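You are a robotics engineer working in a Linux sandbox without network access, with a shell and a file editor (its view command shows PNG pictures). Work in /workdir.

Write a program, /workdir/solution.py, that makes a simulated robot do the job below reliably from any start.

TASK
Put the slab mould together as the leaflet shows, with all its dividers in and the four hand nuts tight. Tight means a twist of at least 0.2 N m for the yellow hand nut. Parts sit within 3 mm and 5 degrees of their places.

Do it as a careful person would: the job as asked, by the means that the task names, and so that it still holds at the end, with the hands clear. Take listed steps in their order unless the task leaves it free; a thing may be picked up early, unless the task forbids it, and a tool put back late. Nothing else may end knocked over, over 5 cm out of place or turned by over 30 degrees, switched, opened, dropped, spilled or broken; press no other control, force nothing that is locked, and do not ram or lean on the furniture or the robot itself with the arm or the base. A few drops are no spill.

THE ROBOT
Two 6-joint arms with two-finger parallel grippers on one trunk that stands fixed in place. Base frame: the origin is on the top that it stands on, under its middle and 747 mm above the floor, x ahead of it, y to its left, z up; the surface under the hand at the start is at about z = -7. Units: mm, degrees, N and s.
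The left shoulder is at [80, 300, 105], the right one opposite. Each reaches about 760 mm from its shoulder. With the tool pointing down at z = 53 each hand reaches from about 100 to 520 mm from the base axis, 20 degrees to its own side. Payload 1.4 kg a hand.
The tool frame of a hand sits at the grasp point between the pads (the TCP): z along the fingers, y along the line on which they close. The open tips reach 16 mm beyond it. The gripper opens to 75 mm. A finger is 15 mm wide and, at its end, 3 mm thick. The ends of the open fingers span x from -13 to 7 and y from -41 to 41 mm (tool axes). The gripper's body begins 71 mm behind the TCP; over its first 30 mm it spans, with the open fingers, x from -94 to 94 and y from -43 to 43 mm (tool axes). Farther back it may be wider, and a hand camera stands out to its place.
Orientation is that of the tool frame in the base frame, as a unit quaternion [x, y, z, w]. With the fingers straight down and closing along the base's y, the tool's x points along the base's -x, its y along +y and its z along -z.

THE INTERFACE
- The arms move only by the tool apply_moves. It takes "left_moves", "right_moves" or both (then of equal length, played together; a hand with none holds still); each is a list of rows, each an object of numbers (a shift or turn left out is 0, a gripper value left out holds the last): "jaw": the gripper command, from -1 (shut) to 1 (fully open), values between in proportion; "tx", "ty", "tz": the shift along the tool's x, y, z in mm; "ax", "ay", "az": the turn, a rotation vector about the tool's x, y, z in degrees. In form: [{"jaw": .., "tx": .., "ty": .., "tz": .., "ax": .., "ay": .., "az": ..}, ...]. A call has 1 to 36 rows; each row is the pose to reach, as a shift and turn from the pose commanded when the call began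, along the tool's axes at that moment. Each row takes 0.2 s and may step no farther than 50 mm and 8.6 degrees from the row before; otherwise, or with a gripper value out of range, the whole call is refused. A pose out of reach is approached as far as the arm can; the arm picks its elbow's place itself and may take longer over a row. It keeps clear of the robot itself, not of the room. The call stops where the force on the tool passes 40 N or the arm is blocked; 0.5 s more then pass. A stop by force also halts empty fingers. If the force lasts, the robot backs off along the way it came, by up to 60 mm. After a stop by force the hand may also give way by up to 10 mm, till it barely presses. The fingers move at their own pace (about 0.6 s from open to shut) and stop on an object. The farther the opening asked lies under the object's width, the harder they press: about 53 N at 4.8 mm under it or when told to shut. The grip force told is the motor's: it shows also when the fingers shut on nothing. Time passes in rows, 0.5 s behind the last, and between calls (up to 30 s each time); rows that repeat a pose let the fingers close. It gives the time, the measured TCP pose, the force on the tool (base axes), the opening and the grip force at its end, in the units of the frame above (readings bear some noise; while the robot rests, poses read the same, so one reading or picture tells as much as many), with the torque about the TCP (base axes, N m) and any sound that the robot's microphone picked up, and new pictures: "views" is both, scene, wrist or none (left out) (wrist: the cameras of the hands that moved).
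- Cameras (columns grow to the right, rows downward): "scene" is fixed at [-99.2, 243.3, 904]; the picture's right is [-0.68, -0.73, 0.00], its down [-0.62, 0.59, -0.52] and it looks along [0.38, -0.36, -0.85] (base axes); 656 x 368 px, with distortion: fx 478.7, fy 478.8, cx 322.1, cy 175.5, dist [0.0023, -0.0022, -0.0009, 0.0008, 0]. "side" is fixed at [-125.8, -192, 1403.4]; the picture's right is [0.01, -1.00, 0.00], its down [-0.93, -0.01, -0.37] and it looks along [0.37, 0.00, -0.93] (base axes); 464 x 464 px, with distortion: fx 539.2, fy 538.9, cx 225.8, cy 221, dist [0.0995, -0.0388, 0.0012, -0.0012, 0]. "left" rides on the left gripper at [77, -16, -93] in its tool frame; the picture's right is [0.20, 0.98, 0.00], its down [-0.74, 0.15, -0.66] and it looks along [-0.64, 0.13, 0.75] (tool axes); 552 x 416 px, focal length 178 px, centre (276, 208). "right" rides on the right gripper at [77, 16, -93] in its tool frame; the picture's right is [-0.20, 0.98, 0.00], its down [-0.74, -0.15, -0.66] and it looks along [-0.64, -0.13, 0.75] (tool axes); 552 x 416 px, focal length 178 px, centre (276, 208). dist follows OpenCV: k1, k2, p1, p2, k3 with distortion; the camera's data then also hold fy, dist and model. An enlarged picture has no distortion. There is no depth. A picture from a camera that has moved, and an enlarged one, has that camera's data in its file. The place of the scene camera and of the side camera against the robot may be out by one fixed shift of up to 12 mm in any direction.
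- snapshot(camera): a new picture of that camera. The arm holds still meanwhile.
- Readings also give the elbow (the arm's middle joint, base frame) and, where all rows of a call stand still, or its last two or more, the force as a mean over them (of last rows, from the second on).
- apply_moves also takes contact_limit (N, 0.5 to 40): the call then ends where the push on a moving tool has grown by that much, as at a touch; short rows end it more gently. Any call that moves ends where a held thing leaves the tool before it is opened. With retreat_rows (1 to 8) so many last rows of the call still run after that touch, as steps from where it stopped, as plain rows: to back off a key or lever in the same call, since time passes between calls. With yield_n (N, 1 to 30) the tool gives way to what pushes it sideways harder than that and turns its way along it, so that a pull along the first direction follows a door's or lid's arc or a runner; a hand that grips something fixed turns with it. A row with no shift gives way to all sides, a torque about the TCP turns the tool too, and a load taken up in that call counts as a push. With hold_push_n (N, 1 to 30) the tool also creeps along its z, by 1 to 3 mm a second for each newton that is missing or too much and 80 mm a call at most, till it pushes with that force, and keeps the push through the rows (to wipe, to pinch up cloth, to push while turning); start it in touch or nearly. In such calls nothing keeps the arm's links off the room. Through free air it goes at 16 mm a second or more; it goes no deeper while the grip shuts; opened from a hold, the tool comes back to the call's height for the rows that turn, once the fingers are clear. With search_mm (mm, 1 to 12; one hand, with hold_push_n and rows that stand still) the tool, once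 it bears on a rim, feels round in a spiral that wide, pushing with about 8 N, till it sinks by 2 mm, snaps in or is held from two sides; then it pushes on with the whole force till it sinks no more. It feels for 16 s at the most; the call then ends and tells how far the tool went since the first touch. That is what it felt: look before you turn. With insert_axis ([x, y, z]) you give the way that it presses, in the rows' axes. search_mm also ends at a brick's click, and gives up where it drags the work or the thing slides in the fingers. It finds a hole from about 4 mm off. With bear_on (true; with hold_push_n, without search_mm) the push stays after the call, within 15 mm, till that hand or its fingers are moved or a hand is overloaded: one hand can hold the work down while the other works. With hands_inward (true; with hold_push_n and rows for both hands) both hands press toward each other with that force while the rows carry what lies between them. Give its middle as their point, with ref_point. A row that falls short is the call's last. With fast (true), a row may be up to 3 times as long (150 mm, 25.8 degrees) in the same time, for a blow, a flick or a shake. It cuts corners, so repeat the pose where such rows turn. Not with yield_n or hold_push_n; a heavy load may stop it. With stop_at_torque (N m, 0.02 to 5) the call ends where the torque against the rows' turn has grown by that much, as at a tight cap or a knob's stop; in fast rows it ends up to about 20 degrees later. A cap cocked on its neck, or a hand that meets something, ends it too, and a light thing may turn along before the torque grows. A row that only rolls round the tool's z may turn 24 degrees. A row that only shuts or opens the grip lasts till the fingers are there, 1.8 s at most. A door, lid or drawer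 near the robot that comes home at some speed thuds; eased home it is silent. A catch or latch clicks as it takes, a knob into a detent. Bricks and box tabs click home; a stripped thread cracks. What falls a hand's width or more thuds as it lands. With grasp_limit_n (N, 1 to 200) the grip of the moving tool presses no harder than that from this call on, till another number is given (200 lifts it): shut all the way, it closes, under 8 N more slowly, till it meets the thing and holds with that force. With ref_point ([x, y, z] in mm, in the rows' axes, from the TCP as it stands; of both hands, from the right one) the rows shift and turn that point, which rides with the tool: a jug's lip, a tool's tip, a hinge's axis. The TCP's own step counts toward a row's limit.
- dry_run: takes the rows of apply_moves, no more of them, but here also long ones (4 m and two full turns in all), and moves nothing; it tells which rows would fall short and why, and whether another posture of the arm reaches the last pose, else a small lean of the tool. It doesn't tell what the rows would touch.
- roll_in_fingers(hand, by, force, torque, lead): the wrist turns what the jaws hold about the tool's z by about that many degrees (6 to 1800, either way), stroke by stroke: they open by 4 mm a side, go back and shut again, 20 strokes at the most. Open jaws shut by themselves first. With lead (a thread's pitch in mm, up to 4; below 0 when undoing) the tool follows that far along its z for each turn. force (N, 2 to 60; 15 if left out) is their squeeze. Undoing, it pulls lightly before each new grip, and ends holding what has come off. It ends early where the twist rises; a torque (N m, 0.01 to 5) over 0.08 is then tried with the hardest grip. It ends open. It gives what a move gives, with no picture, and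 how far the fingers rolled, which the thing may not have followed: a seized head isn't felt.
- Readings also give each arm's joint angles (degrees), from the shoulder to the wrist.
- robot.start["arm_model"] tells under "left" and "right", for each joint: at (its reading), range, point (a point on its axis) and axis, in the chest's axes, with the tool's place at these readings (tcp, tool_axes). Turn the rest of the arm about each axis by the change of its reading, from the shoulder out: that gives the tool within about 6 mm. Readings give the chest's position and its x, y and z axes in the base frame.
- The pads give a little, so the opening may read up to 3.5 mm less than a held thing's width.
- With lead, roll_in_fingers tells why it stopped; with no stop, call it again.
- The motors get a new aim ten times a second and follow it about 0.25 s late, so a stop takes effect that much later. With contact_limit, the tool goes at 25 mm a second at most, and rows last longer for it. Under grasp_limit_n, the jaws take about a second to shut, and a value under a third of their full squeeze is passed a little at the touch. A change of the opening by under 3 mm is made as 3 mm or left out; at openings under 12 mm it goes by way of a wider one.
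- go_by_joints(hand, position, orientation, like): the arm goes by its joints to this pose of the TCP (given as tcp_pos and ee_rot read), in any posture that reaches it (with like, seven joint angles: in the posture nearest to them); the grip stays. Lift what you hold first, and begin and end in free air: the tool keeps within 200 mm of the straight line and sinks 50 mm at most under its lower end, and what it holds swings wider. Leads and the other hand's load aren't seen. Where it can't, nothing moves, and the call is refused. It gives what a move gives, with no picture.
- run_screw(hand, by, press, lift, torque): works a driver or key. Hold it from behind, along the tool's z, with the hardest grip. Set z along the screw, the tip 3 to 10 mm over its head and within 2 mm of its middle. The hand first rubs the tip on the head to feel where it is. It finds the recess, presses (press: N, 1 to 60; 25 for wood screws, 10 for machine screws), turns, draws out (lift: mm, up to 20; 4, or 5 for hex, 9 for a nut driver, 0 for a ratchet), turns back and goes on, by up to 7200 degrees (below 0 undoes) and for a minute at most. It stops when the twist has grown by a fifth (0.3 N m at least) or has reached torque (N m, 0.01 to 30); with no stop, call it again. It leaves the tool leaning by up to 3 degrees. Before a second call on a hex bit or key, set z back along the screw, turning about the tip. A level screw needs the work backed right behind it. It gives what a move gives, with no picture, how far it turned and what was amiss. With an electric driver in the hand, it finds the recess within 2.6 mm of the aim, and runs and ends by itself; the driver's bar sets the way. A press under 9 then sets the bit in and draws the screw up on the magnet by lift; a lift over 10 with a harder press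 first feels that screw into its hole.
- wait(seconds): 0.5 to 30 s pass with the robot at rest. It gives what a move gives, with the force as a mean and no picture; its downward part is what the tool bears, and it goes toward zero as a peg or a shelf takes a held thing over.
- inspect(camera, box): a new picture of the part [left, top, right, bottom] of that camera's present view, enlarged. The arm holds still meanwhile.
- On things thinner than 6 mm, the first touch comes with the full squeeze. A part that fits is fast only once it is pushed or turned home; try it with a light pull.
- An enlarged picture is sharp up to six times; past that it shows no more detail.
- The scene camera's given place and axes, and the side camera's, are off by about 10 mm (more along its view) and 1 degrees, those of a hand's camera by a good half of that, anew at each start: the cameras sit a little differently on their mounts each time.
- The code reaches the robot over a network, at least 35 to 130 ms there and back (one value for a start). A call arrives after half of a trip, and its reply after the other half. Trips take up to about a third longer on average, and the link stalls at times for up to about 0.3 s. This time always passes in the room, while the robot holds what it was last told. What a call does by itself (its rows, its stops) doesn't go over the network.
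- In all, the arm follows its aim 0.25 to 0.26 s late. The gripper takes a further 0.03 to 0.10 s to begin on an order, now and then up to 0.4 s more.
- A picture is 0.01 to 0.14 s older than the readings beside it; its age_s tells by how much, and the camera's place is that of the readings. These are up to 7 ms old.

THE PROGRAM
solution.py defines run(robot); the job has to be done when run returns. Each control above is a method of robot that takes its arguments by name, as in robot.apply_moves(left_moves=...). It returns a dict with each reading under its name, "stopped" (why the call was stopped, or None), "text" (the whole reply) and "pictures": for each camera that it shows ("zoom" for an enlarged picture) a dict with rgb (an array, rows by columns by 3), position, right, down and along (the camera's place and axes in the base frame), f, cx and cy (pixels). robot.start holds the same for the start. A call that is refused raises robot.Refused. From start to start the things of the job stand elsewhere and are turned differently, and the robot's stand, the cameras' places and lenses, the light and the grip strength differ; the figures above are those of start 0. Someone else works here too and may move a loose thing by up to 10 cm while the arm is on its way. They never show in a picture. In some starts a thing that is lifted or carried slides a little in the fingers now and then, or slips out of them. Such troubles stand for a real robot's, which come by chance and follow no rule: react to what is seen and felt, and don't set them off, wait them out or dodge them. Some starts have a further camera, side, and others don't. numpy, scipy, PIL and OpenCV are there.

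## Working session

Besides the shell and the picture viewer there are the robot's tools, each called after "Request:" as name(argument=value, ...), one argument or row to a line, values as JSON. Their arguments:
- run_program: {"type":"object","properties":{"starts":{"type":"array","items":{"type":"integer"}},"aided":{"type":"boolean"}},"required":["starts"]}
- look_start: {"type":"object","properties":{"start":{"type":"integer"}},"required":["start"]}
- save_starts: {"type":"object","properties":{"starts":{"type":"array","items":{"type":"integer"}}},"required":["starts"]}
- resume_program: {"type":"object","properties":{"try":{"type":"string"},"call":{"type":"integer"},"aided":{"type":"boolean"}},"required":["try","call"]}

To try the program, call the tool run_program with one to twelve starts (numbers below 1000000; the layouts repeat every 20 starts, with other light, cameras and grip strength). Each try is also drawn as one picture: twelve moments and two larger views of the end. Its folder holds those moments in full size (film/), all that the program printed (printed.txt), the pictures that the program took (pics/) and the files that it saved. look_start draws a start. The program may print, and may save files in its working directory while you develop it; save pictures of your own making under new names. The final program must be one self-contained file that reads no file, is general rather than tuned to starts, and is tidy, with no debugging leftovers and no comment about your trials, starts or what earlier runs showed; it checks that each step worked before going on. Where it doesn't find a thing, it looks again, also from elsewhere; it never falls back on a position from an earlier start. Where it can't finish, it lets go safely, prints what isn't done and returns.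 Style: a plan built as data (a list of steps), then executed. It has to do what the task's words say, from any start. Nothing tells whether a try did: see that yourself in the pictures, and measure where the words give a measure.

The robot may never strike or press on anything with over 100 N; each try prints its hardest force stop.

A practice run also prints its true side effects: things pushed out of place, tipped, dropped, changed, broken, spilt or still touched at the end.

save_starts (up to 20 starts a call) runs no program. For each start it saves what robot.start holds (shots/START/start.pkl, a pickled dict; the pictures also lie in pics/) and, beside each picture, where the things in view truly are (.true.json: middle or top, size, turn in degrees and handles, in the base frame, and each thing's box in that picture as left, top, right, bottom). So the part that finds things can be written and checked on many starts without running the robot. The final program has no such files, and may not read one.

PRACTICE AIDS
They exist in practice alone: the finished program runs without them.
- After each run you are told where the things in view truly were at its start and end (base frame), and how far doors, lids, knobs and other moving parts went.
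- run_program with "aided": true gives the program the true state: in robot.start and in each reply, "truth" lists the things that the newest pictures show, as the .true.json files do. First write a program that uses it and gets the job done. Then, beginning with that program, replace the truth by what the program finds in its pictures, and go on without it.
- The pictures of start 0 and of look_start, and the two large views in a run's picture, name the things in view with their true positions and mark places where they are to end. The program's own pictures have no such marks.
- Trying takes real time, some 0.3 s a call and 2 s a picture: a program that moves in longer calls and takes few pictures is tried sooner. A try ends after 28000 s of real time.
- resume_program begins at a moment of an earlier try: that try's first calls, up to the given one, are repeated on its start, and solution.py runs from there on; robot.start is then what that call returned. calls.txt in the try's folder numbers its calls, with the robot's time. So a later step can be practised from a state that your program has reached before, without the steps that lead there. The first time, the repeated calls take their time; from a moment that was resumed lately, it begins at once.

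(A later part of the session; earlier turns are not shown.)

```bash
cd /workdir && cat src/d_arm.py src/e_survey.py
```

```text
# ---------------------------------------------------------------- the arms

SIDES = {"left": 1, "right": -1}
UPPER_ARM, FOREARM, WRIST, HAND = 264.0, (-60.0, 0.0, 245.0), 74.0, np.array([44.0, 0.0, 166.2])
LINKS = [Shape(None, [box]) for box in ([(-38, 38), (-45, 45), (-40, 300)], [(-95, 30), (-40, 40), (-35, 280)],
                                        [(-42, 42), (-42, 42), (-35, 115)])]
STRAIGHT_ELBOW = 13.8
# Balls (x, y, z, radius) that stand for the left hand and wrist; rods (end, end, radius) for the feet and the mast.
HAND_BALLS = np.array([(90, -19, -109, 18), (0, 22, 4, 16), (0, -22, 4, 16), (-22, 0, -60, 57), (-54, 0, -77, 60)])
WRIST_BALLS = np.array([(-77, -19, 61, 26), (-27, 3, 11, 52)])
ROBOT_RODS = [*(((60, y, 0), (60, y, 102), 61) for y in (300, -300)),
              *(((60, y - 73, 24), (60, y + 73, 24), 43) for y in (300, -300)),
              ((4, 0, 0), (4, 0, 58), 38), ((6, 0, 58), (-168, 0, 584), 19)]
JOINT_LOW = np.array([-135.0, -45.0, 20.0, -86.0, 8.0, -116.0])
JOINT_HIGH = np.array([135.0, 110.0, 168.0, 86.5, 172.0, 116.0])
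HOME = np.array([0.0, 26, 72, 83, 90, 0])
PARKED = np.array([-60.0, -20, 108, 85, 90, -100])
# Swings of the joints that die away, so that friction leaves the arm close to its aim.
DITHER = np.outer([0.55, -0.47, 0.39, -0.31, 0.23, -0.15, 0.08, 0.0], [1, 1, -1, 1, 1, 1])
BACKLASH = 0.11
ROW_MM, ROW_DEGREES, MOST_ROWS = 35.0, 8.0, 36
AHEAD = (138, 0, 414, 208)
FINGERTIPS = (172, 110, 380, 267)
TIP_CORNER, TIP_OUTSIDE = (5.0, 0.0, 14.0), 1.5


def hinge(axis, angles, offset=(0, 0, 0)):
    angles = np.radians(angles)
    T = np.zeros(np.shape(angles) + (4, 4))
    a, b = (axis + 1) % 3, (axis + 2) % 3
    T[..., axis, axis] = T[..., 3, 3] = 1
    T[..., a, a] = T[..., b, b] = np.cos(angles)
    T[..., b, a], T[..., a, b] = np.sin(angles), -np.sin(angles)
    T[..., :3, 3] = offset
    return T


def arm_root(side):
    return np.array([60.1, 300.0 * side, 105.1])


def link_frames(side, q):
    """The frames of the shoulder, the elbow, the wrist and the tool."""
    q = np.moveaxis(np.asarray(q, float), -1, 0)
    shoulder = hinge(2, -side * q[0], arm_root(side)) @ hinge(1, q[1], (20, 0, 0))
    elbow = shoulder @ hinge(1, q[2], (0, 0, UPPER_ARM))
    wrist = elbow @ hinge(1, q[3], FOREARM)
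    tool = wrist @ hinge(0, -side * (q[4] - 90), (0, 0, WRIST)) @ hinge(2, -side * q[5]) @ shift(*HAND)
    return shoulder, elbow, wrist, tool


def forward(side, q):
    return link_frames(side, q)[-1]


def backward(side, T):
    """Joint angles for tool poses; not a number where the arm is too short."""
    knuckle = T[..., :3, 3] - T[..., :3, :3] @ HAND - arm_root(side)
    heading = np.degrees(np.arctan2(knuckle[..., 1], knuckle[..., 0]))
    M = hinge(1, -180.0) @ hinge(2, -heading) @ T
    pitch = np.pi + np.arctan2(M[..., 0, 2], M[..., 2, 2])
    out = np.hypot(knuckle[..., 0], knuckle[..., 1]) - 20 - WRIST * np.sin(pitch)
    up = knuckle[..., 2] - WRIST * np.cos(pitch)
    length = norm(FOREARM)
    cosine = (out ** 2 + up ** 2 - UPPER_ARM ** 2 - length ** 2) / (2 * UPPER_ARM * length)
    bend = np.arccos(np.where(np.abs(cosine) <= 1, cosine, np.nan))
    shoulder = np.arctan2(out, up) - np.arctan2(length * np.sin(bend), UPPER_ARM + length * np.cos(bend))
    elbow = bend - np.arctan2(FOREARM[0], FOREARM[2])
    return np.degrees(np.stack([
        -side * np.radians(heading), shoulder, elbow, pitch - shoulder - elbow,
        np.pi / 2 + side * np.arcsin(np.clip(M[..., 1, 2], -1, 1)),
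        -side * np.arctan2(M[..., 1, 0], M[..., 1, 1])], -1))


def room_to_robot(q, balls=None):
    """Millimetres that the hand and wrist, or balls in the tool's frame, have to spare toward the rest of the robot.

    It is reckoned for the left arm, of which the right one is a mirror image; the other arm is taken to be parked.
    """
    shoulder, elbow, wrist, tool = link_frames(1, q)
    groups = [(tool, HAND_BALLS), (wrist, WRIST_BALLS)] if balls is None else [(tool, balls)]
    middles = np.concatenate([b[:, :3] @ T[..., :3, :3].swapaxes(-1, -2) + T[..., None, :3, 3] for T, b in groups], -2)
    radii = np.concatenate([b[:, 3] for _, b in groups])
    other = [T[:3, 3] for T in link_frames(-1, PARKED)]
    room = np.inf
    for a, b, radius in (*ROBOT_RODS, (shoulder[..., None, :3, 3], elbow[..., None, :3, 3], 34),
                         (other[0], other[1], 33), (other[1], other[2], 52)):
        rod, off = np.subtract(b, a), middles - a
        share = np.clip((off * rod).sum(-1) / np.square(rod).sum(-1), 0, 1)
        room = np.minimum(room, (norm(off - share[..., None] * rod, axis=-1) - radii).min(-1) - radius)
    return room


def slack(q):
    """Degrees to the nearest end of a joint's range; below zero where there is no such posture."""
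    return np.nan_to_num(np.minimum(q - JOINT_LOW, JOINT_HIGH - q).min(-1), nan=-99.0)


def leeway(q):
    """The joints' slack, or less where the hand comes near the robot itself."""
    least = np.array(slack(q))
    least[least > 0] = np.minimum(least[least > 0], (room_to_robot(q[least > 0]) - 5) / 3)
    return least


def reach_left(q):
    """Millimetres by which the arm can still stretch."""
    return (UPPER_ARM + norm(FOREARM)) * (1 - np.cos(np.radians(q[..., 2] - STRAIGHT_ELBOW) / 2))


def sag(q):
    """What the arm's weight adds to the joint angles, unseen by the motors."""
    upper, fore, hand, aside = np.moveaxis(np.sin(np.radians(np.concatenate(
        [np.cumsum(q[..., 1:4], -1) - (0, STRAIGHT_ELBOW, 0), q[..., 4:5] - 90], -1))), -1, 0)
    return np.stack([0 * hand, 0.32 * upper + 0.19 * fore + 0.05 * hand, 0.14 * fore + 0.04 * hand,
                     0.2 * hand + 0.12 * np.tanh(12 * hand), -0.25 * aside - 0.05 * np.tanh(12 * aside), 0 * hand], -1)


def stray(side, q, offsets):
    """The readings make up for how the joints' offsets shift the tool at home, but less so as the arm stretches."""
    at_home = (forward(side, HOME + offsets) - forward(side, HOME))[:3, 3]
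    heading, half_bend = np.radians(-side * q[..., 0]), np.radians(np.maximum(q[..., 2] - STRAIGHT_ELBOW, 1) / 2)
    slant = np.radians(q[..., 1]) + half_bend
    outward = np.stack([np.sin(slant) * np.cos(heading), np.sin(slant) * np.sin(heading), np.cos(slant)], -1)
    strain = np.hypot(outward @ at_home / (68 * np.sin(half_bend)), norm(at_home) / 120) ** 4
    return at_home * (strain / (1 + strain))[..., None]


def tool_pose(p, yaw=0.0, tilt=0.0, lean=0.0):
    """Fingers down, the camera looking along yaw; tilt swings the tips forward and lean to the left."""
    return hinge(2, yaw, p) @ hinge(0, lean) @ hinge(1, 180.0 - tilt)


def between(A, B, share):
    return pose(A[:3, :3] @ rot(share * rotvec(A[:3, :3].T @ B[:3, :3])), A[:3, 3] + share * (B[:3, 3] - A[:3, 3]))


class Link:
    """The robot, with its newest readings."""

    def __init__(self, robot):
        self.robot = robot
        self.readings = dict(robot.start)
        self.fixed_cameras = [c for c in ("scene", "side") if c in robot.start["pictures"]]

    def act(self, control, **arguments):
        try:
            reply = getattr(self.robot, control)(**arguments)
        except self.robot.Refused as refusal:
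            raise Trouble(f"the robot refused a move: {refusal}") from None
        self.readings.update(reply)
        return reply

    def view(self, camera, box=None):
        if box is None:
            return View(self.robot.snapshot(camera=camera)["pictures"][camera])
        return View(self.robot.inspect(camera=camera, box=[int(b) for b in box])["pictures"]["zoom"])


class Arm:
    """One arm, with a model of how its readings err that is learnt from what its camera sees.

    The errors are a twist of the arm's root, an offset for each joint and a twist of the camera's mount.
    """

    PRIOR = np.array([30, 30, 15, 1.2, 1.2, 2, 2, 2, 2, 5, 5, 5, 8, 8, 10, 0.6, 0.6, 0.6])

    def __init__(self, link, name):
        self.link, self.name, self.side = link, name, SIDES[name]
        self.aim = self.read_pose()
        self.jaw = 75.0
        self.trim = np.zeros(6)
        self.given_mount = inv(self.aim) @ link.view(name).pose
        self.forget()

    def forget(self):
        self.errors = np.zeros(18)
        self.errors_cov = spread(*self.PRIOR)
        self.sightings = []
        self.tips = []
        self.cast = np.ones(3)
        self.calibrate()

    def read(self, what):
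        return np.array(self.link.readings[f"{self.name}_{what}"], float)

    def read_pose(self):
        return pose(Rotation.from_quat(self.read("ee_rot")).as_matrix(), self.read("tcp_pos"))

    def state(self):
        """The joint readings less the first joint's backlash, and what the tool's finer reading adds to them."""
        q = np.delete(self.read("joint angles"), 2)
        finer = self.read("tcp_pos") - forward(self.side, q)[:3, 3]
        q[0] -= np.clip(0.7 * (backward(self.side, self.aim)[0] - q[0]), -BACKLASH, BACKLASH)
        return np.r_[q, finer]

    def opening(self):
        return float(self.read("grip_width"))

    def model(self, state, errors):
        q = state[..., :6] + errors[6:12]
        T = forward(self.side, q + sag(q))
        T[..., :3, 3] += stray(self.side, q, errors[6:12])
        if state.shape[-1] > 6:
            T[..., :3, 3] += state[..., 6:]
        return self.root(errors) @ T

    def root(self, errors):
        at = shift(*arm_root(self.side))
        return at @ twist(errors[:6]) @ inv(at)

    def mount(self, errors=None):
        return self.given_mount @ twist((self.errors if errors is None else errors)[12:])

    def tool(self, q=None):
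        """Where the tool truly is, now or at these joint readings."""
        return self.model(self.state() if q is None else np.asarray(q, float), self.errors)

    def bodies(self):
        """Blocks that stand for the arm where it is now."""
        frames = link_frames(self.side, self.state()[:6] + self.errors[6:12])
        return [*(Body(shape, self.root(self.errors) @ frame) for shape, frame in zip(LINKS, frames)),
                Body(Shape(None, hand_boxes(self.opening(), self.side) + (-1, 1)), self.tool())]

    def joints_for(self, T):
        goal = inv(self.root(self.errors)) @ T
        aim = goal.copy()
        for _ in range(5):
            q = backward(self.side, aim)
            q -= sag(q)
            aim[..., :3, 3] = goal[..., :3, 3] - stray(self.side, q, self.errors[6:12])
        return q - self.errors[6:12]

    def aimed_joints(self):
        q = backward(self.side, self.aim)
        return self.state()[:6] if np.isnan(q).any() else q

    # ---- learning the errors

    def misfit(self, errors):
        usual = backward(self.side, tool_pose((380, 220 * self.side, 90)))
        parts = [errors / self.PRIOR, (self.model(usual, errors) - forward(self.side, usual))[:3, 3] / 20]
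        to_camera = inv(self.mount(errors))
        for point, seen in self.tips:
            local = apply(to_camera, point)
            parts.append((local[:2] / local[2] - seen) / 0.0015)
        if self.sightings:
            states, cameras, whiteners = map(np.array, zip(*self.sightings))
            D = inv(cameras) @ self.model(states, errors) @ self.mount(errors)
            gaps = np.c_[D[:, :3, 3], Rotation.from_matrix(D[:, :3, :3]).as_rotvec(degrees=True)]
            parts.append(np.einsum("nij,nj->ni", whiteners, gaps).ravel())
        return np.concatenate(parts)

    def calibrate(self):
        for _ in range(5):
            r = self.misfit(self.errors)
            J = np.array([self.misfit(self.errors + 0.01 * e) - r for e in np.eye(18)]).T / 0.01
            weight = np.ones(len(r))
            if len(self.sightings) > 3:
                sizes = np.square(r[-6 * len(self.sightings):].reshape(-1, 6)).sum(1)
                weight[-6 * len(self.sightings):] = np.repeat(1 / (1 + sizes / 25), 6)
            self.errors_cov = inv(J.T @ (J * weight[:, None]))
            self.errors = self.errors - self.errors_cov @ J.T @ (weight * r)

    def play(self):
        """How far backlash leaves the camera from where the model puts it, in the camera's frame."""
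        return carried(inv(self.mount()), spread(0.45, 0.45, 0.45, 0.15, 0.15, 0.15))

    def camera_slopes(self, state):
        def camera(errors):
            return self.model(state, errors) @ self.mount(errors)

        back = inv(camera(self.errors))
        return np.array([untwist(back @ camera(self.errors + 0.01 * e)) for e in np.eye(18)]).T / 0.01

    def camera_cov(self, state):
        J = self.camera_slopes(state)
        return J @ self.errors_cov @ J.T + self.play()

    def add_sighting(self, state, camera, cov):
        self.sightings.append((state, camera, np.linalg.cholesky(inv(cov + self.play())).T))
        self.calibrate()

    def sight_fingertips(self):
        """Learns the camera's place on the hand from the dark fingertips, seen against wood."""
        view = self.view(FINGERTIPS)
        view.pose = self.mount()
        opening = self.opening()
        points = [np.add(TIP_CORNER, (0, s * (opening / 2 + TIP_OUTSIDE), 0)) for s in (-1, 1)]
        red = cv2.GaussianBlur(view.rgb[..., 0], (0, 0), 1.0)
        warm = red - cv2.GaussianBlur(view.rgb[..., 2], (0, 0), 1.0)
        dark = (red < 0.62 * np.percentile(red, 80)) & (warm < 0.45 * np.percentile(warm, 80))
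        labels, _ = ndimage.label(ndimage.binary_opening(dark, iterations=2))
        found = []
        for point in points:
            expected = view.project(point)
            onward = view.project(point + (0, 0, 1)) - expected
            near = np.argwhere(labels > 0)[:, ::-1]
            near = near[norm(near - expected, axis=1) < 85]
            if len(near) < 300:
                return False
            names = labels[near[:, 1], near[:, 0]]
            finger = near[names == np.bincount(names).argmax()]
            reach = finger @ onward / norm(onward)
            found.append(finger[reach > reach.max() - 3].mean(0))
        span, expected = found[1] - found[0], view.project(points[1]) - view.project(points[0])
        if abs(norm(span) / norm(expected) - 1) > 0.15 or span @ expected < 0.999 * norm(span) * norm(expected):
            return False
        self.tips += [(point, (pixel - view.centre) / view.f) for point, pixel in zip(points, found)]
        self.calibrate()
        return True

    # ---- looking

    def view(self, box=None):
        """A picture of the hand's camera, placed in the room."""
        view = self.link.view(self.name, box)
        view.state, view.opening = self.state(), self.opening()
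        view.rgb /= self.cast
        self.place_view(view)
        return view

    def come_to_rest(self):
        for _ in range(4):
            before = self.read("tcp_pos")
            self.link.act("wait", seconds=0.5)
            if norm(self.read("tcp_pos") - before) < 0.25:
                break

    def look(self, *boxes):
        self.come_to_rest()
        return [self.view(box) for box in (None, *boxes)]

    def place_view(self, view, camera=None):
        view.pose = self.tool(view.state) @ self.mount() if camera is None else camera
        view.cov = self.camera_cov(view.state)
        margin = 1.0 if self.tips else 9.0
        fingers = Shape(None, hand_boxes(view.opening, self.side)[:-1] + (-margin, margin))
        view.screens = [Body(fingers, view.pose @ inv(self.mount()))]

    # ---- moving

    def send(self, aims, **options):
        """Plays poses, given as the robot reads them, one to a row. Tells why it stopped early, if it did."""
        for first in range(0, len(aims), MOST_ROWS):
            batch = aims[first:first + MOST_ROWS]
            rows = [dict(zip(("tx", "ty", "tz", "ax", "ay", "az"), untwist(inv(self.aim) @ T).tolist()),
                         jaw=self.jaw / 37.5 - 1) for T in batch]
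            reply = self.link.act("apply_moves", **{f"{self.name}_moves": rows}, **options)
            self.aim = batch[-1]
            if reply["stopped"] or "out of reach" in reply["text"]:
                self.aim = self.read_pose()
                if "left the tool" in (reply["stopped"] or ""):
                    raise Slipped(f"the {self.name} hand lost what it held")
                return reply["stopped"] or f"the {self.name} arm fell short"
        return None

    def steps(self, postures, mm=ROW_MM, degrees=ROW_DEGREES):
        """Postures, a row apart, along straight lines in joint space through the given ones."""
        way = []
        for a, b in zip(postures, postures[1:]):
            fine = forward(self.side, np.linspace(a, b, 21))
            moves = inv(fine[:-1]) @ fine[1:]
            angles = np.degrees(Rotation.from_matrix(moves[:, :3, :3]).magnitude())
            count = int(20 * max(norm(moves[:, :3, 3], axis=1).max() / mm, angles.max() / degrees)) + 1
            way += list(np.linspace(a, b, count + 1)[1:])
        return np.array(way)

    def follow(self, postures, **options):
        postures = np.array(postures)
        if (slack(postures) < -3).any():
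            raise Trouble(f"the {self.name} arm can't reach there")
        stop = self.send(forward(self.side, np.clip(postures, JOINT_LOW - 1, JOINT_HIGH + 1)), **options)
        if stop:
            raise Trouble(stop)

    def swing(self, *postures):
        self.trim = np.zeros(6)
        way = self.steps([self.aimed_joints(), *postures])
        self.follow([*np.clip(way, JOINT_LOW, JOINT_HIGH), way[-1]])

    def line(self, *goals, mm=12.0):
        """Postures that take the aim along straight lines through true tool poses."""
        way, start = [], self.tool(self.aimed_joints() - self.trim)
        for goal in goals:
            step = untwist(inv(start) @ goal)
            count = int(max(norm(step[:3]) / mm, norm(step[3:]) / 6.0)) + 1
            way += [between(start, goal, (i + 1) / count) for i in range(count)]
            start = goal
        return self.joints_for(np.array(way)) + self.trim

    def slide(self, *goals, mm=12.0):
        self.follow(self.line(*goals, mm=mm))

    def settle(self, goal, within=0.6, tries=3):
        """Brings the tool itself to a pose, trimming the aim against its load. Gives the distance left."""
        for attempt in range(tries):
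            way = self.line(goal, mm=8)
            self.follow([*way, *(way[-1] + DITHER)])
            self.trim += (self.joints_for(goal) - self.joints_for(self.tool())) * (0.8 if attempt == 0 else 0.5)
            self.trim = np.clip(self.trim, -2, 2)
            off = untwist(inv(goal) @ self.tool())
            if norm(off) < within:
                break
        return norm(off)

    def relax(self):
        """Takes the aim back to where the tool is, so that it presses on nothing."""
        here = self.tool()
        self.trim = np.zeros(6)
        self.slide(here)
        return here

    def back_off(self, height):
        """Frees the fingers and raises the hand, drawing it in or tilting it where the arm can't go straight up."""
        here = self.relax()
        if self.jaw < self.opening() - 2:
            self.grip(min(self.opening() + 10, 75))
        q = np.clip(self.aimed_joints(), JOINT_LOW, JOINT_HIGH)
        way = []
        for rise in np.arange(8, height - here[2, 3] + 8, 8):
            higher = self.joints_for(shift(z=rise) @ here)
            q = np.clip(q - (0, 1, 0, 0, 0, 0) if np.isnan(higher).any() else higher, JOINT_LOW, JOINT_HIGH)
            way.append(q)
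        if way:
            self.swing(*way)

    def grip(self, opening, force=200):
        self.jaw = float(opening)
        self.send([self.aim] * 2, grasp_limit_n=force)
        return self.opening()

    def twist_on(self, place):
        """The torque, in N m, with which a thing resists being turned clockwise about its z axis."""
        axis = self.read_pose() @ inv(self.tool()) @ place
        lever = (self.read("tcp_pos") - axis[:3, 3]) / 1000
        return float((self.read("moment") + np.cross(lever, self.read("wrist_force"))) @ axis[:3, 2])


# ---------------------------------------------------------------- finding the plate and learning the arms

TABLE_TINT = np.array([0.97, 1.0, 1.03])


class Grid:
    """Square cells over the table; the first index runs along x."""

    def __init__(self, cell, low=(-40, -920), high=(780, 920)):
        self.cell, self.low = cell, np.array(low, float)
        self.xy = np.stack(np.meshgrid(*[np.arange(a, b, cell) for a, b in zip(low, high)], indexing="ij"), -1)
        self.shape = self.xy.shape[:2]

    def points(self, z):
        return np.dstack([self.xy, np.full(self.shape, z)])

    def place(self, index):
        return self.low + self.cell * np.asarray(index, float)

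    def window(self, xy, radius):
        return tuple(slice(*np.maximum((c + np.array([-radius, radius])) / self.cell, 0).astype(int))
                     for c in xy[:2] - self.low)

    def paint(self, image, points, value):
        """Fills the outline of the points."""
        outline = np.round((points[:, 1::-1] - self.low[::-1]) / self.cell * 16).astype(np.int32)
        return cv2.fillConvexPoly(image, cv2.convexHull(outline), float(value), shift=4)

    def at(self, values, xy):
        index = np.clip(np.round((xy[..., :2] - self.low) / self.cell).astype(int), 0, np.subtract(self.shape, 1))
        return values[index[..., 0], index[..., 1]]


def hue_sat_value(rgb):
    return np.moveaxis(cv2.cvtColor(np.asarray(rgb, np.float32), cv2.COLOR_RGB2HSV), -1, 0)


def plate_in(view):
    """The plate's rough pose in a fixed camera's picture: the largest patch of bright wood of its size."""
    grid = Grid(4.0, (0, -650), (700, 650))
    pixels = view.project(grid.points(PLATE_TOP))
    hue, sat, value = hue_sat_value(view.colours(pixels))
    wood = (np.abs(hue - 38) < 11) & (sat > 0.28) & view.shows(pixels)
    if wood.sum() < 500:
        return []
    wood = (wood * np.minimum(value / np.percentile(value[wood], 70), 1) ** 2).astype(np.float32)
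    span = np.arange(-55, 56) * grid.cell
    patch = np.stack(np.meshgrid(span, span, [0], indexing="ij"), -1)[:, :, 0]
    found = []
    for yaw in range(0, 180, 2):
        x, y, _ = np.abs(np.moveaxis(apply(turn(z=-yaw), patch), -1, 0))
        groove = ((np.abs(y - 86.5) < 8) & (x < 151)) | ((np.abs(x - 115.5) < 8) & (y < 80))
        pattern = np.where((x < 162) & (y < 106), 1.0 - 2.5 * groove, -1.0 * ((x < 178) & (y < 122)))
        match = cv2.filter2D(wood, -1, pattern.astype(np.float32), borderType=cv2.BORDER_CONSTANT)
        found.append((match.max(), yaw, np.unravel_index(match.argmax(), grid.shape)))
    return [shift(*grid.place(index)) @ turn(z=yaw) for _, yaw, index in sorted(found, reverse=True)[:3]]


def box_round(view, points, margin):
    pixels = view.project(points)
    return np.r_[np.maximum(pixels.min(0) - margin, 0), np.minimum(pixels.max(0) + margin, view.size)]


def corners(shape, margin=0.0):
    return np.array(list(itertools.product(*zip(shape.low - margin, shape.high + margin))))


def find_plate(link, least_support):
    fits = []
    for camera in link.fixed_cameras:
        view = link.view(camera)
        guesses = plate_in(view)
        if guesses:
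            close = link.view(camera, box_round(view, apply(guesses[0], corners(PLATE)), 12))
            fits += [fit_pose([close], [Body(PLATE, HERE)], guess, spread(8, 8, 0.1, 0.6, 0.6, 2)) for guess in guesses]
    fits = [fit for fit in fits if fit.support > least_support and fit.count > 150]
    if not fits:
        return None
    best = max(fits, key=lambda fit: fit.support).pose
    return shift(*best[:2, 3]) @ turn(z=yaw_of(best))


def locate_camera(arm, views, bodies, frame, doubt=2.0):
    """Fits bodies of known pose to the hand's views. Gives the fit, and the camera's pose that follows from it."""
    to_frame = inv(frame) @ views[0].pose
    fit = fit_pose(views, bodies, frame, carried(to_frame, doubt * arm.camera_cov(views[0].state)))
    return fit, frame @ inv(fit.pose) @ views[0].pose


def learn_from_plate(arm, views, plate):
    bodies = [Body(PLATE, HERE)]
    for view in views:
        arm.place_view(view)
    fit, camera = locate_camera(arm, views, bodies, plate, 1.0 if len(arm.sightings) < 1 else 3.0)
    for view in views:
        arm.place_view(view, camera)
        view.screens.append(Body(STUD_SET, plate))
    fit = fit_pose(views, bodies, plate, spread(20, 20, 20, 8, 8, 8), search=0)
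    if fit.support < 0.72 or fit.count < (350 if len(arm.sightings) < 2 else 200):
        return False
    to_camera = inv(camera) @ fit.pose
    arm.add_sighting(views[0].state, plate @ inv(to_camera), carried(to_camera, fit.cov))
    return True


def colour_cast(views, plate):
    """A camera's tint, taking the table round the plate for grey."""
    ring = np.array([(x, y, 0) for x in range(-300, 301, 10) for y in range(-250, 251, 10)])
    ring = apply(plate, ring[(np.abs(ring[:, :2]) > PLATE.high[:2] + 15).any(1)])
    tints = [np.zeros((1, 3))]
    for view in views:
        pixels = view.project(ring)
        seen = view.shows(pixels) & unhidden(view.pose[:3, 3], ring, view.screens + [Body(PLATE, plate)])
        colours = view.colours(pixels)[seen]
        tints.append(np.log((colours[colours.max(1) < 150] + 1) / TABLE_TINT))
    tints = np.concatenate(tints)
    tints -= tints.mean(1, keepdims=True)
    usual = np.zeros(3)
    for width in (0.3, 0.15, 0.08, 0.05, 0.05):
        usual = np.average(tints, 0, np.exp(-np.square((tints - usual) / width).sum(1)) + 1e-12)
    return np.exp(usual)


def high_postures(arm, plate):
    """Many postures with the hand well above everything on the table, on the plate's side of the arm."""
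    rng = np.random.default_rng(0)
    count = 6000
    places = rng.uniform((170, -220, 135), (390, 220, 200), (count, 3))
    places[:, 1] += np.clip(plate[1, 3] + 60 * arm.side, 300 * arm.side - 300, 300 * arm.side + 300)
    T = tool_pose(places, rng.uniform(-150, 150, count), rng.uniform(-8, 28, count), rng.uniform(-15, 15, count))
    q = arm.joints_for(T)
    return q[(leeway(q) > 3) & (q[:, 1] > -25)]


def plate_viewpoints(arm, plate):
    """The high postures from which the hand's camera sees most of the plate."""
    q = high_postures(arm, plate)
    marks = np.c_[apply(plate, PLATE.samples[::12, 0]), np.ones(len(PLATE.samples[::12]))]
    x, y, z, _ = np.moveaxis(inv(arm.tool(q) @ arm.mount()) @ marks.T, 1, 0)
    seen = ((np.abs(x) < 1.2 * z) & (y > -1.1 * z) & (y < -0.2 * z)).mean(1)
    best = np.argsort(-seen)[:150]
    return list(q[best[seen[best] > 0.6 * seen.max()]])


def fingertip_viewpoints(arm, plate):
    """The high postures in which the hand's camera sees the fingertips against the plate."""
    q = high_postures(arm, plate)
    T = inv(plate) @ arm.tool(q)
    eye = (T @ arm.mount())[:, :3, 3:]
    rays = (T @ np.array([(5, s * 30, z, 1) for s in (1, -1) for z in (22, -5)]).T)[:, :3] - eye
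    spots = eye + rays * (PLATE_TOP - eye[:, 2:]) / np.minimum(rays[:, 2:], -1e-3)
    return q[np.argsort((np.abs(spots[:, :2]) - [[107], [78]]).max((1, 2)))[:6]]


def learn_arm(arm, plate):
    """Looks at the plate from the postures that tell most, till the arm's errors are known."""
    def sight_from(posture):
        arm.swing((arm.aimed_joints() + posture) / 2 - (0, 8, 0, 0, 0, 0), posture)
        views = arm.look(AHEAD)
        if learn_from_plate(arm, views, plate):
            taken.append(views[0])

    taken = []
    postures = plate_viewpoints(arm, plate)
    slopes = [arm.camera_slopes(q) for q in postures]
    arm.jaw = 50.0
    for _ in range(min(24, len(postures))):
        gain = [np.linalg.slogdet(J @ arm.errors_cov @ J.T + arm.play())[1] for J in slopes]
        choice = int(np.argmax(gain)) if arm.sightings else 0
        slopes.pop(choice)
        sight_from(postures.pop(choice))
        if len(arm.sightings) >= 10:
            break
    if len(arm.sightings) < 6:
        raise Trouble(f"the {arm.name} hand's camera did not make out the plate")
    arm.cast = colour_cast(taken, plate)
    for posture in fingertip_viewpoints(arm, plate):
        sight_from(posture)
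        if arm.sight_fingertips():
            break
```

```bash
cd /workdir && cat src/f_detect.py src/f_fallen.py
```

```text
# ---------------------------------------------------------------- finding the loose parts

TABLE = Grid(2.0)
OPEN_SPARE = 16
# For each material: its hue, how far the hue may stray, and its least and greatest saturation.
COLOURS = {"wood": (36, 14, 0.25, 0.75), "white": (0, 181, 0.0, 0.2), "teal": (186, 25, 0.22, 1.0),
           "pink": (338, 24, 0.17, 1.0), "rust": (18, 10, 0.35, 1.0), "yellow": (45, 10, 0.58, 1.0),
           "glaring yellow": (52, 8, 0.38, 1.0)}


class Part:
    def __init__(self, kind, where):
        self.kind, self.pose = kind, where

    @property
    def shape(self):
        return self.kind.shape

    def is_astray(self):
        """Whether it does not stand as such parts are laid out, and so may be in the way of others."""
        return self.pose[2, 2] < 0.999 or self.pose[2, 3] not in self.kind.levels

    def opening(self):
        """How far the fingers open to take it; less where it may lie close to other things."""
        return self.shape.width + (9 if self.is_astray() else OPEN_SPARE)


def coloured(rgb, material):
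    hue, sat, _ = hue_sat_value(rgb)
    middle, stray, least, most = COLOURS[material]
    return (np.abs(wrap(hue - middle)) < stray) & (sat >= least) & (sat <= most)


def disc(diameter):
    cells = int(diameter / TABLE.cell) // 2 * 2 + 1
    return cv2.getStructuringElement(cv2.MORPH_ELLIPSE, (cells, cells))


def standing(T, level):
    return shift(*T[:2, 3], level) @ turn(z=yaw_of(T))


def clear_of_hand(view):
    """For each pixel a weight that fades out toward the fingers and the picture's rim."""
    mask = np.pad(np.ones(view.size[::-1] - 2, np.uint8), 1)
    hand = view.screens[0]
    for box in hand.shape.boxes:
        pixels = view.project(apply(hand.pose, list(itertools.product(*box))))
        cv2.fillConvexPoly(mask, cv2.convexHull(np.clip(pixels, -3000, 3000).astype(np.int32)), 0)
    return np.minimum(cv2.distanceTransform(mask, cv2.DIST_L2, 3) / 12, 1)


def laid_flat(view, z, bodies=()):
    """The table's cells near a view, the colours that they show at height z, and the weights of these."""
    eye = view.pose[:3, 3]
    window = TABLE.window(eye, 2.2 * (eye[2] - z))
    points = TABLE.points(z)[window]
    pixels = view.project(points).astype(np.float32)
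    steepness = (eye[2] - z) / norm(points - eye, axis=2)
    weight = cv2.remap(clear_of_hand(view), pixels, None, cv2.INTER_LINEAR)
    weight[weight > 0] *= unhidden(eye, points[weight > 0], bodies)
    return window, view.colours(pixels), weight * view.f * np.maximum(steepness - 0.41, 0) ** 2


def table_brightness(colours, weight):
    greys = colours[(weight > 0) & coloured(colours, "white"), 1]
    return np.clip(np.percentile(greys, 20), 35, 130) if len(greys) > 500 else 75


def top_view(views, z, bodies=()):
    """The table as seen from above, blended from many views so that what lies at height z is sharp.

    The table itself comes out with a brightness of about 1. The bodies are left out.
    """
    total = np.zeros(TABLE.shape + (4,), np.float32)
    for view in views:
        window, colours, weight = laid_flat(view, z, bodies)
        total[window] += np.dstack([colours * (weight / table_brightness(colours, weight))[..., None], weight])
    return total[..., :3] / (total[..., 3:] + 1e-6)


def strip_guesses(top, shape, count):
    """Places and turns at which a bright line in the top view has the length of this shape."""
    length, width, _ = shape.high - shape.low
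    light = top.max(2) * coloured(top, shape.material)
    ridge = cv2.morphologyEx(light, cv2.MORPH_TOPHAT, disc(width + (40 if width > 20 else 10)))
    crest = (light > 0.85 * cv2.dilate(light, disc(12))) & (light > 0.7 * cv2.dilate(light, np.ones((61, 61))))
    votes = np.clip((ridge / (light + 0.01) - 0.04) / 0.12, 0, 1) * crest
    xy, votes = TABLE.xy[votes > 0], votes[votes > 0]
    guesses = []
    while len(guesses) < count and len(xy) > 20:
        best = (0, None)
        for yaw in np.arange(0, 180, 1.5):
            turned = xy @ rot((0, 0, yaw))[:2, :2]
            corner = turned.min(0) - (length, 2 * width)
            index = np.round((turned - corner) / (4, 2)).astype(int)
            size = index.max(0) + (int(length / 4), int(width))
            cells = np.bincount(index @ (size[1], 1), votes, size.prod()).reshape(size).astype(np.float32)
            across, along = int(width / 2) // 2 * 2 + 1, int(length / 4) // 2 * 2 + 1
            inside, longer = [cv2.boxFilter(cells, -1, (across, n), normalize=False) for n in (along, along + 12)]
            score = (2 * inside - longer) / (2 * across * along)
            if score.max() > best[0]:
                middle = corner + np.multiply(np.unravel_index(score.argmax(), size), (4, 2))
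                best = (score.max(), turn(z=yaw) @ shift(*middle))
        if best[0] < 0.2:
            break
        guesses.append(best[1])
        rest = (np.abs(apply(inv(best[1]), np.c_[xy, 0 * votes])[:, :2]) > (length / 2, width / 2 + 5)).any(1)
        xy, votes = xy[rest], votes[rest]
    return guesses


def nut_guesses(top, count):
    yellow = coloured(top, "yellow") | coloured(top, "glaring yellow")
    share = cv2.filter2D(yellow.astype(np.float32), -1, disc(22) / disc(22).sum())
    guesses = []
    while len(guesses) < count and share.max() > 0.4:
        xy = TABLE.place(np.unravel_index(share.argmax(), TABLE.shape))
        guesses.append(shift(*xy))
        share[TABLE.window(xy, 20)] = 0
    return guesses


def resting_cov(view, T, mm, degrees):
    """Doubt about how a thing that stands level at about T appears in a view."""
    return spread(mm, mm, 0.8, 0.3, 0.3, degrees) + carried(inv(T) @ view.pose, 3 * view.cov)


def screened(views, bodies):
    """Copies of the views in which these bodies hide what lies behind them."""
    views = [copy.copy(view) for view in views]
    for view in views:
        view.screens = view.screens + list(bodies)
    return views


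def best_views(views, part, count):
    def worth(view):
        points = apply(part.pose, Edges(view, [Body(part.shape, HERE)], part.pose, stride=3).points)
        depth = apply(inv(view.pose), points)[:, 2]
        return np.sum(np.sqrt(view.f / depth) * (view.pose[2, 3] / norm(points - view.pose[:3, 3], axis=1)))

    return sorted(views, key=worth, reverse=True)[:count]


def joint_support(fits):
    """The mean support of fits to single views, or less if they rest on few edges."""
    return sum(fit.support * fit.count for fit in fits) / max(sum(fit.count for fit in fits), 120)


def confirm(views, kind, guess):
    """Tries a guess, each way round, against the edges in the best views. Gives its support and the part."""
    guess = standing(guess, np.mean(kind.levels))
    views = best_views(views, Part(kind, guess), 4)
    bodies = [Body(kind.shape, HERE)]
    turns, doubt = {360: ((0, 180), 1.0), 180: ((0,), 1.0), 60: ((0, 20, 40), 8.0)}[kind.period]
    rise = np.std(kind.levels)
    found = []
    for yaw in turns:
        T = guess @ turn(z=yaw)
        fits = [fit_pose([view], bodies, T, resting_cov(view, T, 3, doubt) + spread(4, 0, rise, 0, 0, 0))
                for view in views]
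        T = max(fits, key=lambda fit: fit.count).pose
        fit = fit_pose(views, bodies, standing(T, T[2, 3]), spread(2, 2, 1 + rise, 0.3, 0.3, doubt), search=0)
        level = min(kind.levels, key=lambda z: abs(z - fit.pose[2, 3]))
        found.append((0.7 * joint_support(fits) + 0.3 * fit.support, Part(kind, standing(fit.pose, level))))
    return max(found, key=lambda pair: pair[0])


def overlap(a, b):
    spine = apply(inv(b.pose) @ a.pose, np.linspace(a.shape.low * (1, 0, 0), a.shape.high * (1, 0, 0), 30))
    return (np.abs(spine[:, :2]) < b.shape.high[:2] + 1).all(1).any()


def find_parts(views, kind, allowed, others):
    """The parts of this kind that show in the views within the allowed cells, the surest first."""
    allowed = allowed.astype(np.uint8)
    for other in others:
        TABLE.paint(allowed, apply(other.pose, corners(other.shape, 4)), 0)
    top = top_view(views, np.mean(kind.levels) + kind.shape.high[2]) * allowed[..., None]
    count = len(kind.seats) + 2
    guesses = nut_guesses(top, count) if kind.shape.is_nut else strip_guesses(top, kind.shape, count)
    tried = sorted([confirm(screened(views, others), kind, guess) for guess in guesses], key=lambda pair: -pair[0])
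    parts = []
    for support, part in tried:
        if 0.35 < support < 0.75:
            neighbours = [p for s, p in tried if s > 0.5 and not overlap(part, p)]
            support, part = confirm(screened(views, [*others, *neighbours]), kind, part.pose)
        if support > (0.58 if kind.shape.width < 6 else 0.66) and not any(overlap(part, p) for p in parts):
            parts.append(part)
    return parts


def mould_guesses(views, bodies, before):
    """The mould's earlier pose, and then poses round it at which the tops of its parts lie on their colours."""
    yield before
    span = np.arange(-180, 181, 6)
    x, y, yaw = np.reshape(np.meshgrid(span, span, np.arange(-36, 37, 3)), (3, -1))
    poses = before @ hinge(2, yaw, np.c_[x, y, 0 * x])
    score = np.zeros(len(poses))
    for shape in {body.shape for body in bodies} & {PLATE, LONG_WALL, SHORT_WALL, LONG_DIVIDER, CLAMP_BAR}:
        rim = shape.samples[np.isclose(shape.samples[:, 0, 2], shape.high[2])][::8]
        inner = rim[:, 0] - min(shape.high[1], 5) * (rim[:, 2] + rim[:, 3]) * (1, 1, 0)
        points = np.concatenate([apply(body.pose, inner) for body in bodies if body.shape is shape])
        top = top_view(views, points[0, 2])
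        shown = coloured(top, shape.material) & (top.max(2) > (1.5 if shape.material == "white" else 0.9))
        shown = cv2.GaussianBlur(shown.astype(np.float32), (0, 0), 1.5)
        score += np.mean([TABLE.at(shown, poses @ np.r_[point, 1]) for point in points], 0)
    for _ in range(4):
        best = score.argmax()
        yield poses[best]
        score[(np.hypot(x - x[best], y - y[best]) < 13) & (np.abs(yaw - yaw[best]) < 5)] = 0


def find_leaflet(views, top, plate):
    """The middle of the line on which the leaflet's stand meets the table behind the plate; x points into it."""
    light = top.max(2)[::2, ::2]
    pale = np.where(light > 1.5, 1, -1.0 * (light > 0.1)).astype(np.float32)
    away = TABLE.xy[::2, ::2] - plate[:2, 3]
    behind = (away[..., 0] > 70) & (away[..., 0] < 300) & (np.abs(away[..., 1]) < 300)
    span = np.arange(-70, 71) * 2 * TABLE.cell
    patch = np.stack(np.meshgrid(span, span, [0], indexing="ij"), -1)[:, :, 0]
    found = []
    for askew in np.arange(-24, 25, 1.5):
        yaw = wrap(yaw_of(plate) - 90, 180) + askew
        x, y, _ = np.moveaxis(apply(turn(z=-yaw), patch), -1, 0)
        board = (x >= 0) & (x < 70) & (np.abs(y) < LEAFLET_HALF)
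        rim = (x > -16) & (x < 30) & (np.abs(y) < LEAFLET_HALF + 30)
        pattern = np.where(board, 1.0, -1.0 * rim).astype(np.float32)
        match = cv2.filter2D(pale, -1, pattern, borderType=cv2.BORDER_CONSTANT) * behind
        found.append((match.max() * (1 - 0.02 * min(abs(askew), 6)), yaw, np.unravel_index(match.argmax(), match.shape)))
    _, yaw, index = max(found)
    guess = shift(*TABLE.place(2 * np.array(index))) @ turn(z=yaw)
    board = Body(LEAFLET, shift(z=3) @ turn(y=-np.degrees(np.arctan(LEAFLET_SLOPE))))
    views = screened(best_views(views, Body(LEAFLET, guess @ board.pose), 3), [])
    for view in views:
        view.rgb = cv2.morphologyEx(view.rgb, cv2.MORPH_CLOSE, np.ones((5, 5)))
    fit = max((fit_pose(views, [board], guess @ shift(x) @ turn(z=yaw), spread(15, 12, 1, 0.3, 0.5, 4), len(views))
               for x in (0, -50) for yaw in (0, -12, 12)), key=lambda fit: fit.count)
    return standing(fit.pose, 0) if fit.support > 0.5 else guess


def beyond_sides(top, plate):
    """The cells beside the table: on each side, those past the clearest long, straight step in brightness."""
    step = np.abs(cv2.filter2D(np.log(top.max(2) + 0.05), -1, np.float32([[1, 0, 0, 0, -1]])))
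    x, y = np.meshgrid(np.arange(20, 600, 6), TABLE.xy[0, :, 1])
    slopes = np.arange(-0.2, 0.2, 0.004)
    steps = np.array([np.percentile(TABLE.at(step, np.dstack([x, y + slope * x])), 30, 1) for slope in slopes])
    beyond = np.zeros(TABLE.shape, bool)
    for side in SIDES.values():
        i, j = np.unravel_index((steps * (side * (y[:, 0] - plate[1, 3]) > 300)).argmax(), steps.shape)
        if steps[i, j] > 0.14:
            beyond |= side * (TABLE.xy @ (-slopes[i], 1) - y[j, 0]) > -10
    return beyond


def beyond_far_edge(bare):
    """The cells behind the table, where the room's wall stands."""
    table = cv2.morphologyEx(bare, cv2.MORPH_OPEN, disc(14))
    ends = np.c_[(table * TABLE.xy[..., 0]).max(0), TABLE.xy[0, :, 1]]
    found = []
    for slope in np.arange(-0.2, 0.2, 0.004):
        reach = ends[ends[:, 0] > 500] @ (1, slope)
        found += [((np.abs(reach - x) < 5).sum(), x, slope) for x in reach[::8]]
    votes, x, slope = max(found, default=(0, 0, 0))
    return (TABLE.xy @ (1, slope) > x + 6) & (votes > 100)


def find_racks(top, plate, parts):
    """The cells taken up by the wooden racks."""
    wood = (coloured(top, "wood") & (top.max(2) > 0.9)).astype(np.uint8)
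    TABLE.paint(wood, apply(plate, corners(PLATE, 8)), 0)
    for part in parts:
        if part.pose[2, 3] != RACK_FLOOR:
            TABLE.paint(wood, apply(part.pose, corners(part.shape, 8)), 0)
    wood = cv2.morphologyEx(wood, cv2.MORPH_OPEN, disc(6))
    for part in parts:
        if part.pose[2, 3] == RACK_FLOOR and part.shape is not LONG_WALL:
            TABLE.paint(wood, apply(part.pose, list(itertools.product((-70, 70), (-20, 20), [0]))), 1)
    labels, count = ndimage.label(cv2.morphologyEx(wood, cv2.MORPH_CLOSE, disc(60)))
    racks = np.zeros(TABLE.shape, np.uint8)
    for label in range(1, count + 1):
        if (labels == label).sum() > 1000:
            TABLE.paint(racks, cv2.boxPoints(cv2.minAreaRect(TABLE.xy[labels == label].astype(np.float32))), 1)
    for part in parts:
        if part.pose[2, 3] == RACK_FLOOR:
            TABLE.paint(racks, apply(part.pose, list(itertools.product((-70, 70), (-22, 22), [0]))), 1)
    return racks


# ---------------------------------------------------------------- finding parts that have fallen

ROOM = Grid(3.0)
LAYERS = np.arange(0, 126, ROOM.cell)


def painted(view, material):
    """The pixels that show this material."""
    mask = coloured(view.rgb, material)
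    if material == "white":
        return mask & (view.rgb[..., 1] > 1.4 * table_brightness(*laid_flat(view, 0)[1:]))
    return mask | coloured(view.rgb, "glaring yellow") if material == "yellow" else mask


def voxels_of(points):
    return np.moveaxis((points - (*ROOM.low, 0)) / ROOM.cell, -1, 0)


def stray_colour(views, material, allowed, others):
    """For each voxel over the table, from -1 to 1, how well the views agree that an unknown thing of this material is there."""
    alike = [Body(Shape(None, b.shape.boxes + (-3, 3)), b.pose) for b in others if b.shape.material == material]
    votes, verdicts = np.zeros((*ROOM.shape, len(LAYERS)), np.uint8), []
    for view in views:
        verdict = np.where(painted(view, material), 0.4, -1).astype(np.float32)
        pixels = np.argwhere((verdict > 0) & (clear_of_hand(view) > 0))[:, ::-1]
        eye, ground = view.pose[:3, 3], view.on_level(pixels, 0)
        stray = TABLE.at(allowed, ground) & (norm(ground - eye, axis=1) < 3 * eye[2])
        stray[stray] = unhidden(eye, ground[stray], alike)
        verdict[pixels[stray, 1], pixels[stray, 0]] = 1
        verdicts.append(verdict)
        for z in LAYERS:
            index = np.round(voxels_of(view.on_level(pixels[stray], z))).astype(int)
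            votes[tuple(np.clip(index.T, 0, np.subtract(votes.shape, 1)).T)] += 1
    near = ndimage.maximum_filter(votes >= 3, 3)
    points = np.argwhere(near) * ROOM.cell + (*ROOM.low, 0)
    total, seen = np.zeros((2, len(points)))
    for view, verdict in zip(views, verdicts):
        eye, pixels = view.pose[:3, 3], np.round(view.project(points)).astype(int)
        shown = view.shows(pixels) & (norm(points - eye, axis=1) < 3 * (eye[2] - points[:, 2]))
        shown[shown] = unhidden(eye, points[shown], [*view.screens, *others])
        total[shown] += verdict[pixels[shown, 1], pixels[shown, 0]]
        seen += shown
    agreement = np.full(votes.shape, -1, np.float32)
    agreement[near] = total / (seen + 1)
    return agreement


def lay_into(agreement, points, guess):
    """Moves some points from a guessed pose to where they lie best within the voxels that are agreed on."""
    rng = np.random.default_rng(0)
    best, doubt = guess, spread(np.ptp(points[:, 0]) / 12, 6, 6, 15, 4, 4)
    for _ in range(12):
        twists = rng.multivariate_normal(np.zeros(6), doubt, 300)
        turned = points @ Rotation.from_rotvec(twists[:, 3:], degrees=True).as_matrix().swapaxes(1, 2)
        index = voxels_of(apply(best, turned + twists[:, None, :3]))
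        scores = ndimage.map_coordinates(agreement, index, order=1, mode="grid-constant", cval=-1).mean(1)
        good = twists[np.argsort(-scores)[:30]]
        best, doubt = best @ twist(good.mean(0)), 0.4 * doubt + 0.6 * np.cov(good.T)
    return scores.max(), best


def blobs_in(agreement):
    """The middles and main axes of the largest blobs of voxels that are agreed on."""
    worth = np.maximum(agreement - 0.55, 0)
    labels = ndimage.label(ndimage.maximum_filter(worth > 0, 3))[0] * (worth > 0)
    sizes = np.bincount(labels.ravel(), worth.ravel())
    for label in np.argsort(-sizes)[:3]:
        if sizes[label] > 2:
            points = np.argwhere(labels == label) * ROOM.cell + (*ROOM.low, 0)
            axes = np.linalg.svd(points - points.mean(0), full_matrices=False)[2].T
            yield pose(axes * np.linalg.det(axes), points.mean(0))


def fit_singly(views, part):
    """Fits a part to each of the views, which may each be a little out of place."""
    return [fit_pose([view], [Body(part.shape, HERE)], part.pose, carried(inv(part.pose) @ view.pose, view.cov), 0)
            for view in views]


def support_in(views, part):
    return joint_support(fit_singly(views, part))


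def shows_boss(views, part):
    """Whether a nut that seems to stand upright has its boss on top: its upper face is then not plain."""
    ring = (hinge(2, np.arange(0, 360, 15)) @ np.array([(r, 0, 13, 1) for r in np.arange(5.5, 9.6, 0.5)]).T)[:, :3]
    shades = []
    for view, fit in zip(views, fit_singly(views, part)):
        points = apply(fit.pose, ring.swapaxes(1, 2))
        grey = view.colours(view.project(points)) @ GREY
        shades += list((np.ptp(grey, axis=1) / grey.max())[unhidden(view.pose[:3, 3], points[:, 4], view.screens)])
    return len(shades) > 0 and np.median(shades) > 0.08


def laid_level(shape, T):
    """A pose made exactly flat on the table, a rack or the plate, if it nearly is."""
    flat = standing(T, 0) @ turn(x=90 * round(np.degrees(np.arctan2(T[2, 1], T[2, 2])) / 90))
    flat = shift(z=-apply(flat, corners(shape))[:, 2].min()) @ flat
    for level in (0, RACK_FLOOR, PLATE_TOP):
        if np.abs(apply(T, corners(shape)) - apply(flat, corners(shape)) - (0, 0, level)).max() < 3.2:
            return shift(z=level) @ flat
    return T


def fit_anyhow(views, kind, guess):
    """Fits a part to the views near a guessed pose, from which it may be rolled by any angle."""
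    body = Body(kind.shape, shift(z=-kind.shape.high[2] / 2))
    middle = guess @ inv(body.pose)

    def best_of(poses, count):
        fits = [fit_pose(views, [body], T, spread(4, 3, 3, 7, 1.5, 1.5), len(views)) for T in poses]
        return sorted(fits, key=lambda fit: -fit.support)[:count]

    if kind.shape.is_nut:
        poses = [shift(*middle[:3, 3]) @ turn(z=yaw) for yaw in (0, 20, 40)]
    else:
        poses = [middle @ turn(x=roll) for roll in range(0, 180, 30)]
    fits = best_of([shift(z=-z) @ T for z in (0, kind.shape.high[2] / 4 + 2) for T in poses], 2)
    changes = (HERE, shift(9), shift(-9), turn(x=20), turn(x=-20))
    fits = best_of([fit.pose @ change for fit in fits for change in changes], 2)
    T = fits[0].pose
    if not kind.shape.is_nut:
        T = best_of([fit.pose @ turn(x=roll) for fit in fits for roll in (0, 180)], 1)[0].pose
    elif shows_boss(views[:3], Part(kind, T @ body.pose)):
        T = T @ shift(z=2) @ turn(x=180)
    if T[2, 2] < 0 and kind.shape in (LONG_WALL, SHORT_WALL, CLAMP_BAR):
        T = T @ turn(y=180)
    return Part(kind, laid_level(kind.shape, T @ body.pose))


def look_twice(views, part):
    """A part that seemed to stand in order, or else the same part in the pose to which it has fallen."""
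    views = best_views(views, part, 6)
    fallen = fit_anyhow(views, part.kind, shift(z=8) @ part.pose)
    note("! twice", part.kind.name, support_in(views, part), support_in(views, fallen), untwist(inv(part.pose) @ fallen.pose))
    overturned = part.shape.is_nut and fallen.pose[2, 2] < 0
    return fallen if overturned or support_in(views, fallen) > support_in(views, part) + 0.08 else part


def find_fallen(views, kind, allowed, others):
    """A part of this kind that lies anyhow, on the table or on other things, if one shows."""
    agreement = stray_colour(views[::2], kind.shape.material, allowed, others)
    centred = shift(z=-kind.shape.high[2] / 2)
    points = apply(centred, kind.shape.samples[::len(kind.shape.samples) // 100, 0])
    guesses = [lay_into(agreement, points, blob @ turn(x=roll))
               for blob in blobs_in(agreement) for roll in range(0, 180, 45)]
    if not guesses:
        return []
    guess = max(guesses, key=lambda pair: pair[0])[1] @ centred
    views = best_views(screened(views, others), Part(kind, guess), 6)
    part = fit_anyhow(views, kind, guess)
    note("! fallen", kind.name, support_in(views, part), part.pose[:3, 3], part.pose[2, :3])
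    return [part] if support_in(views, part) > 0.5 else []
```

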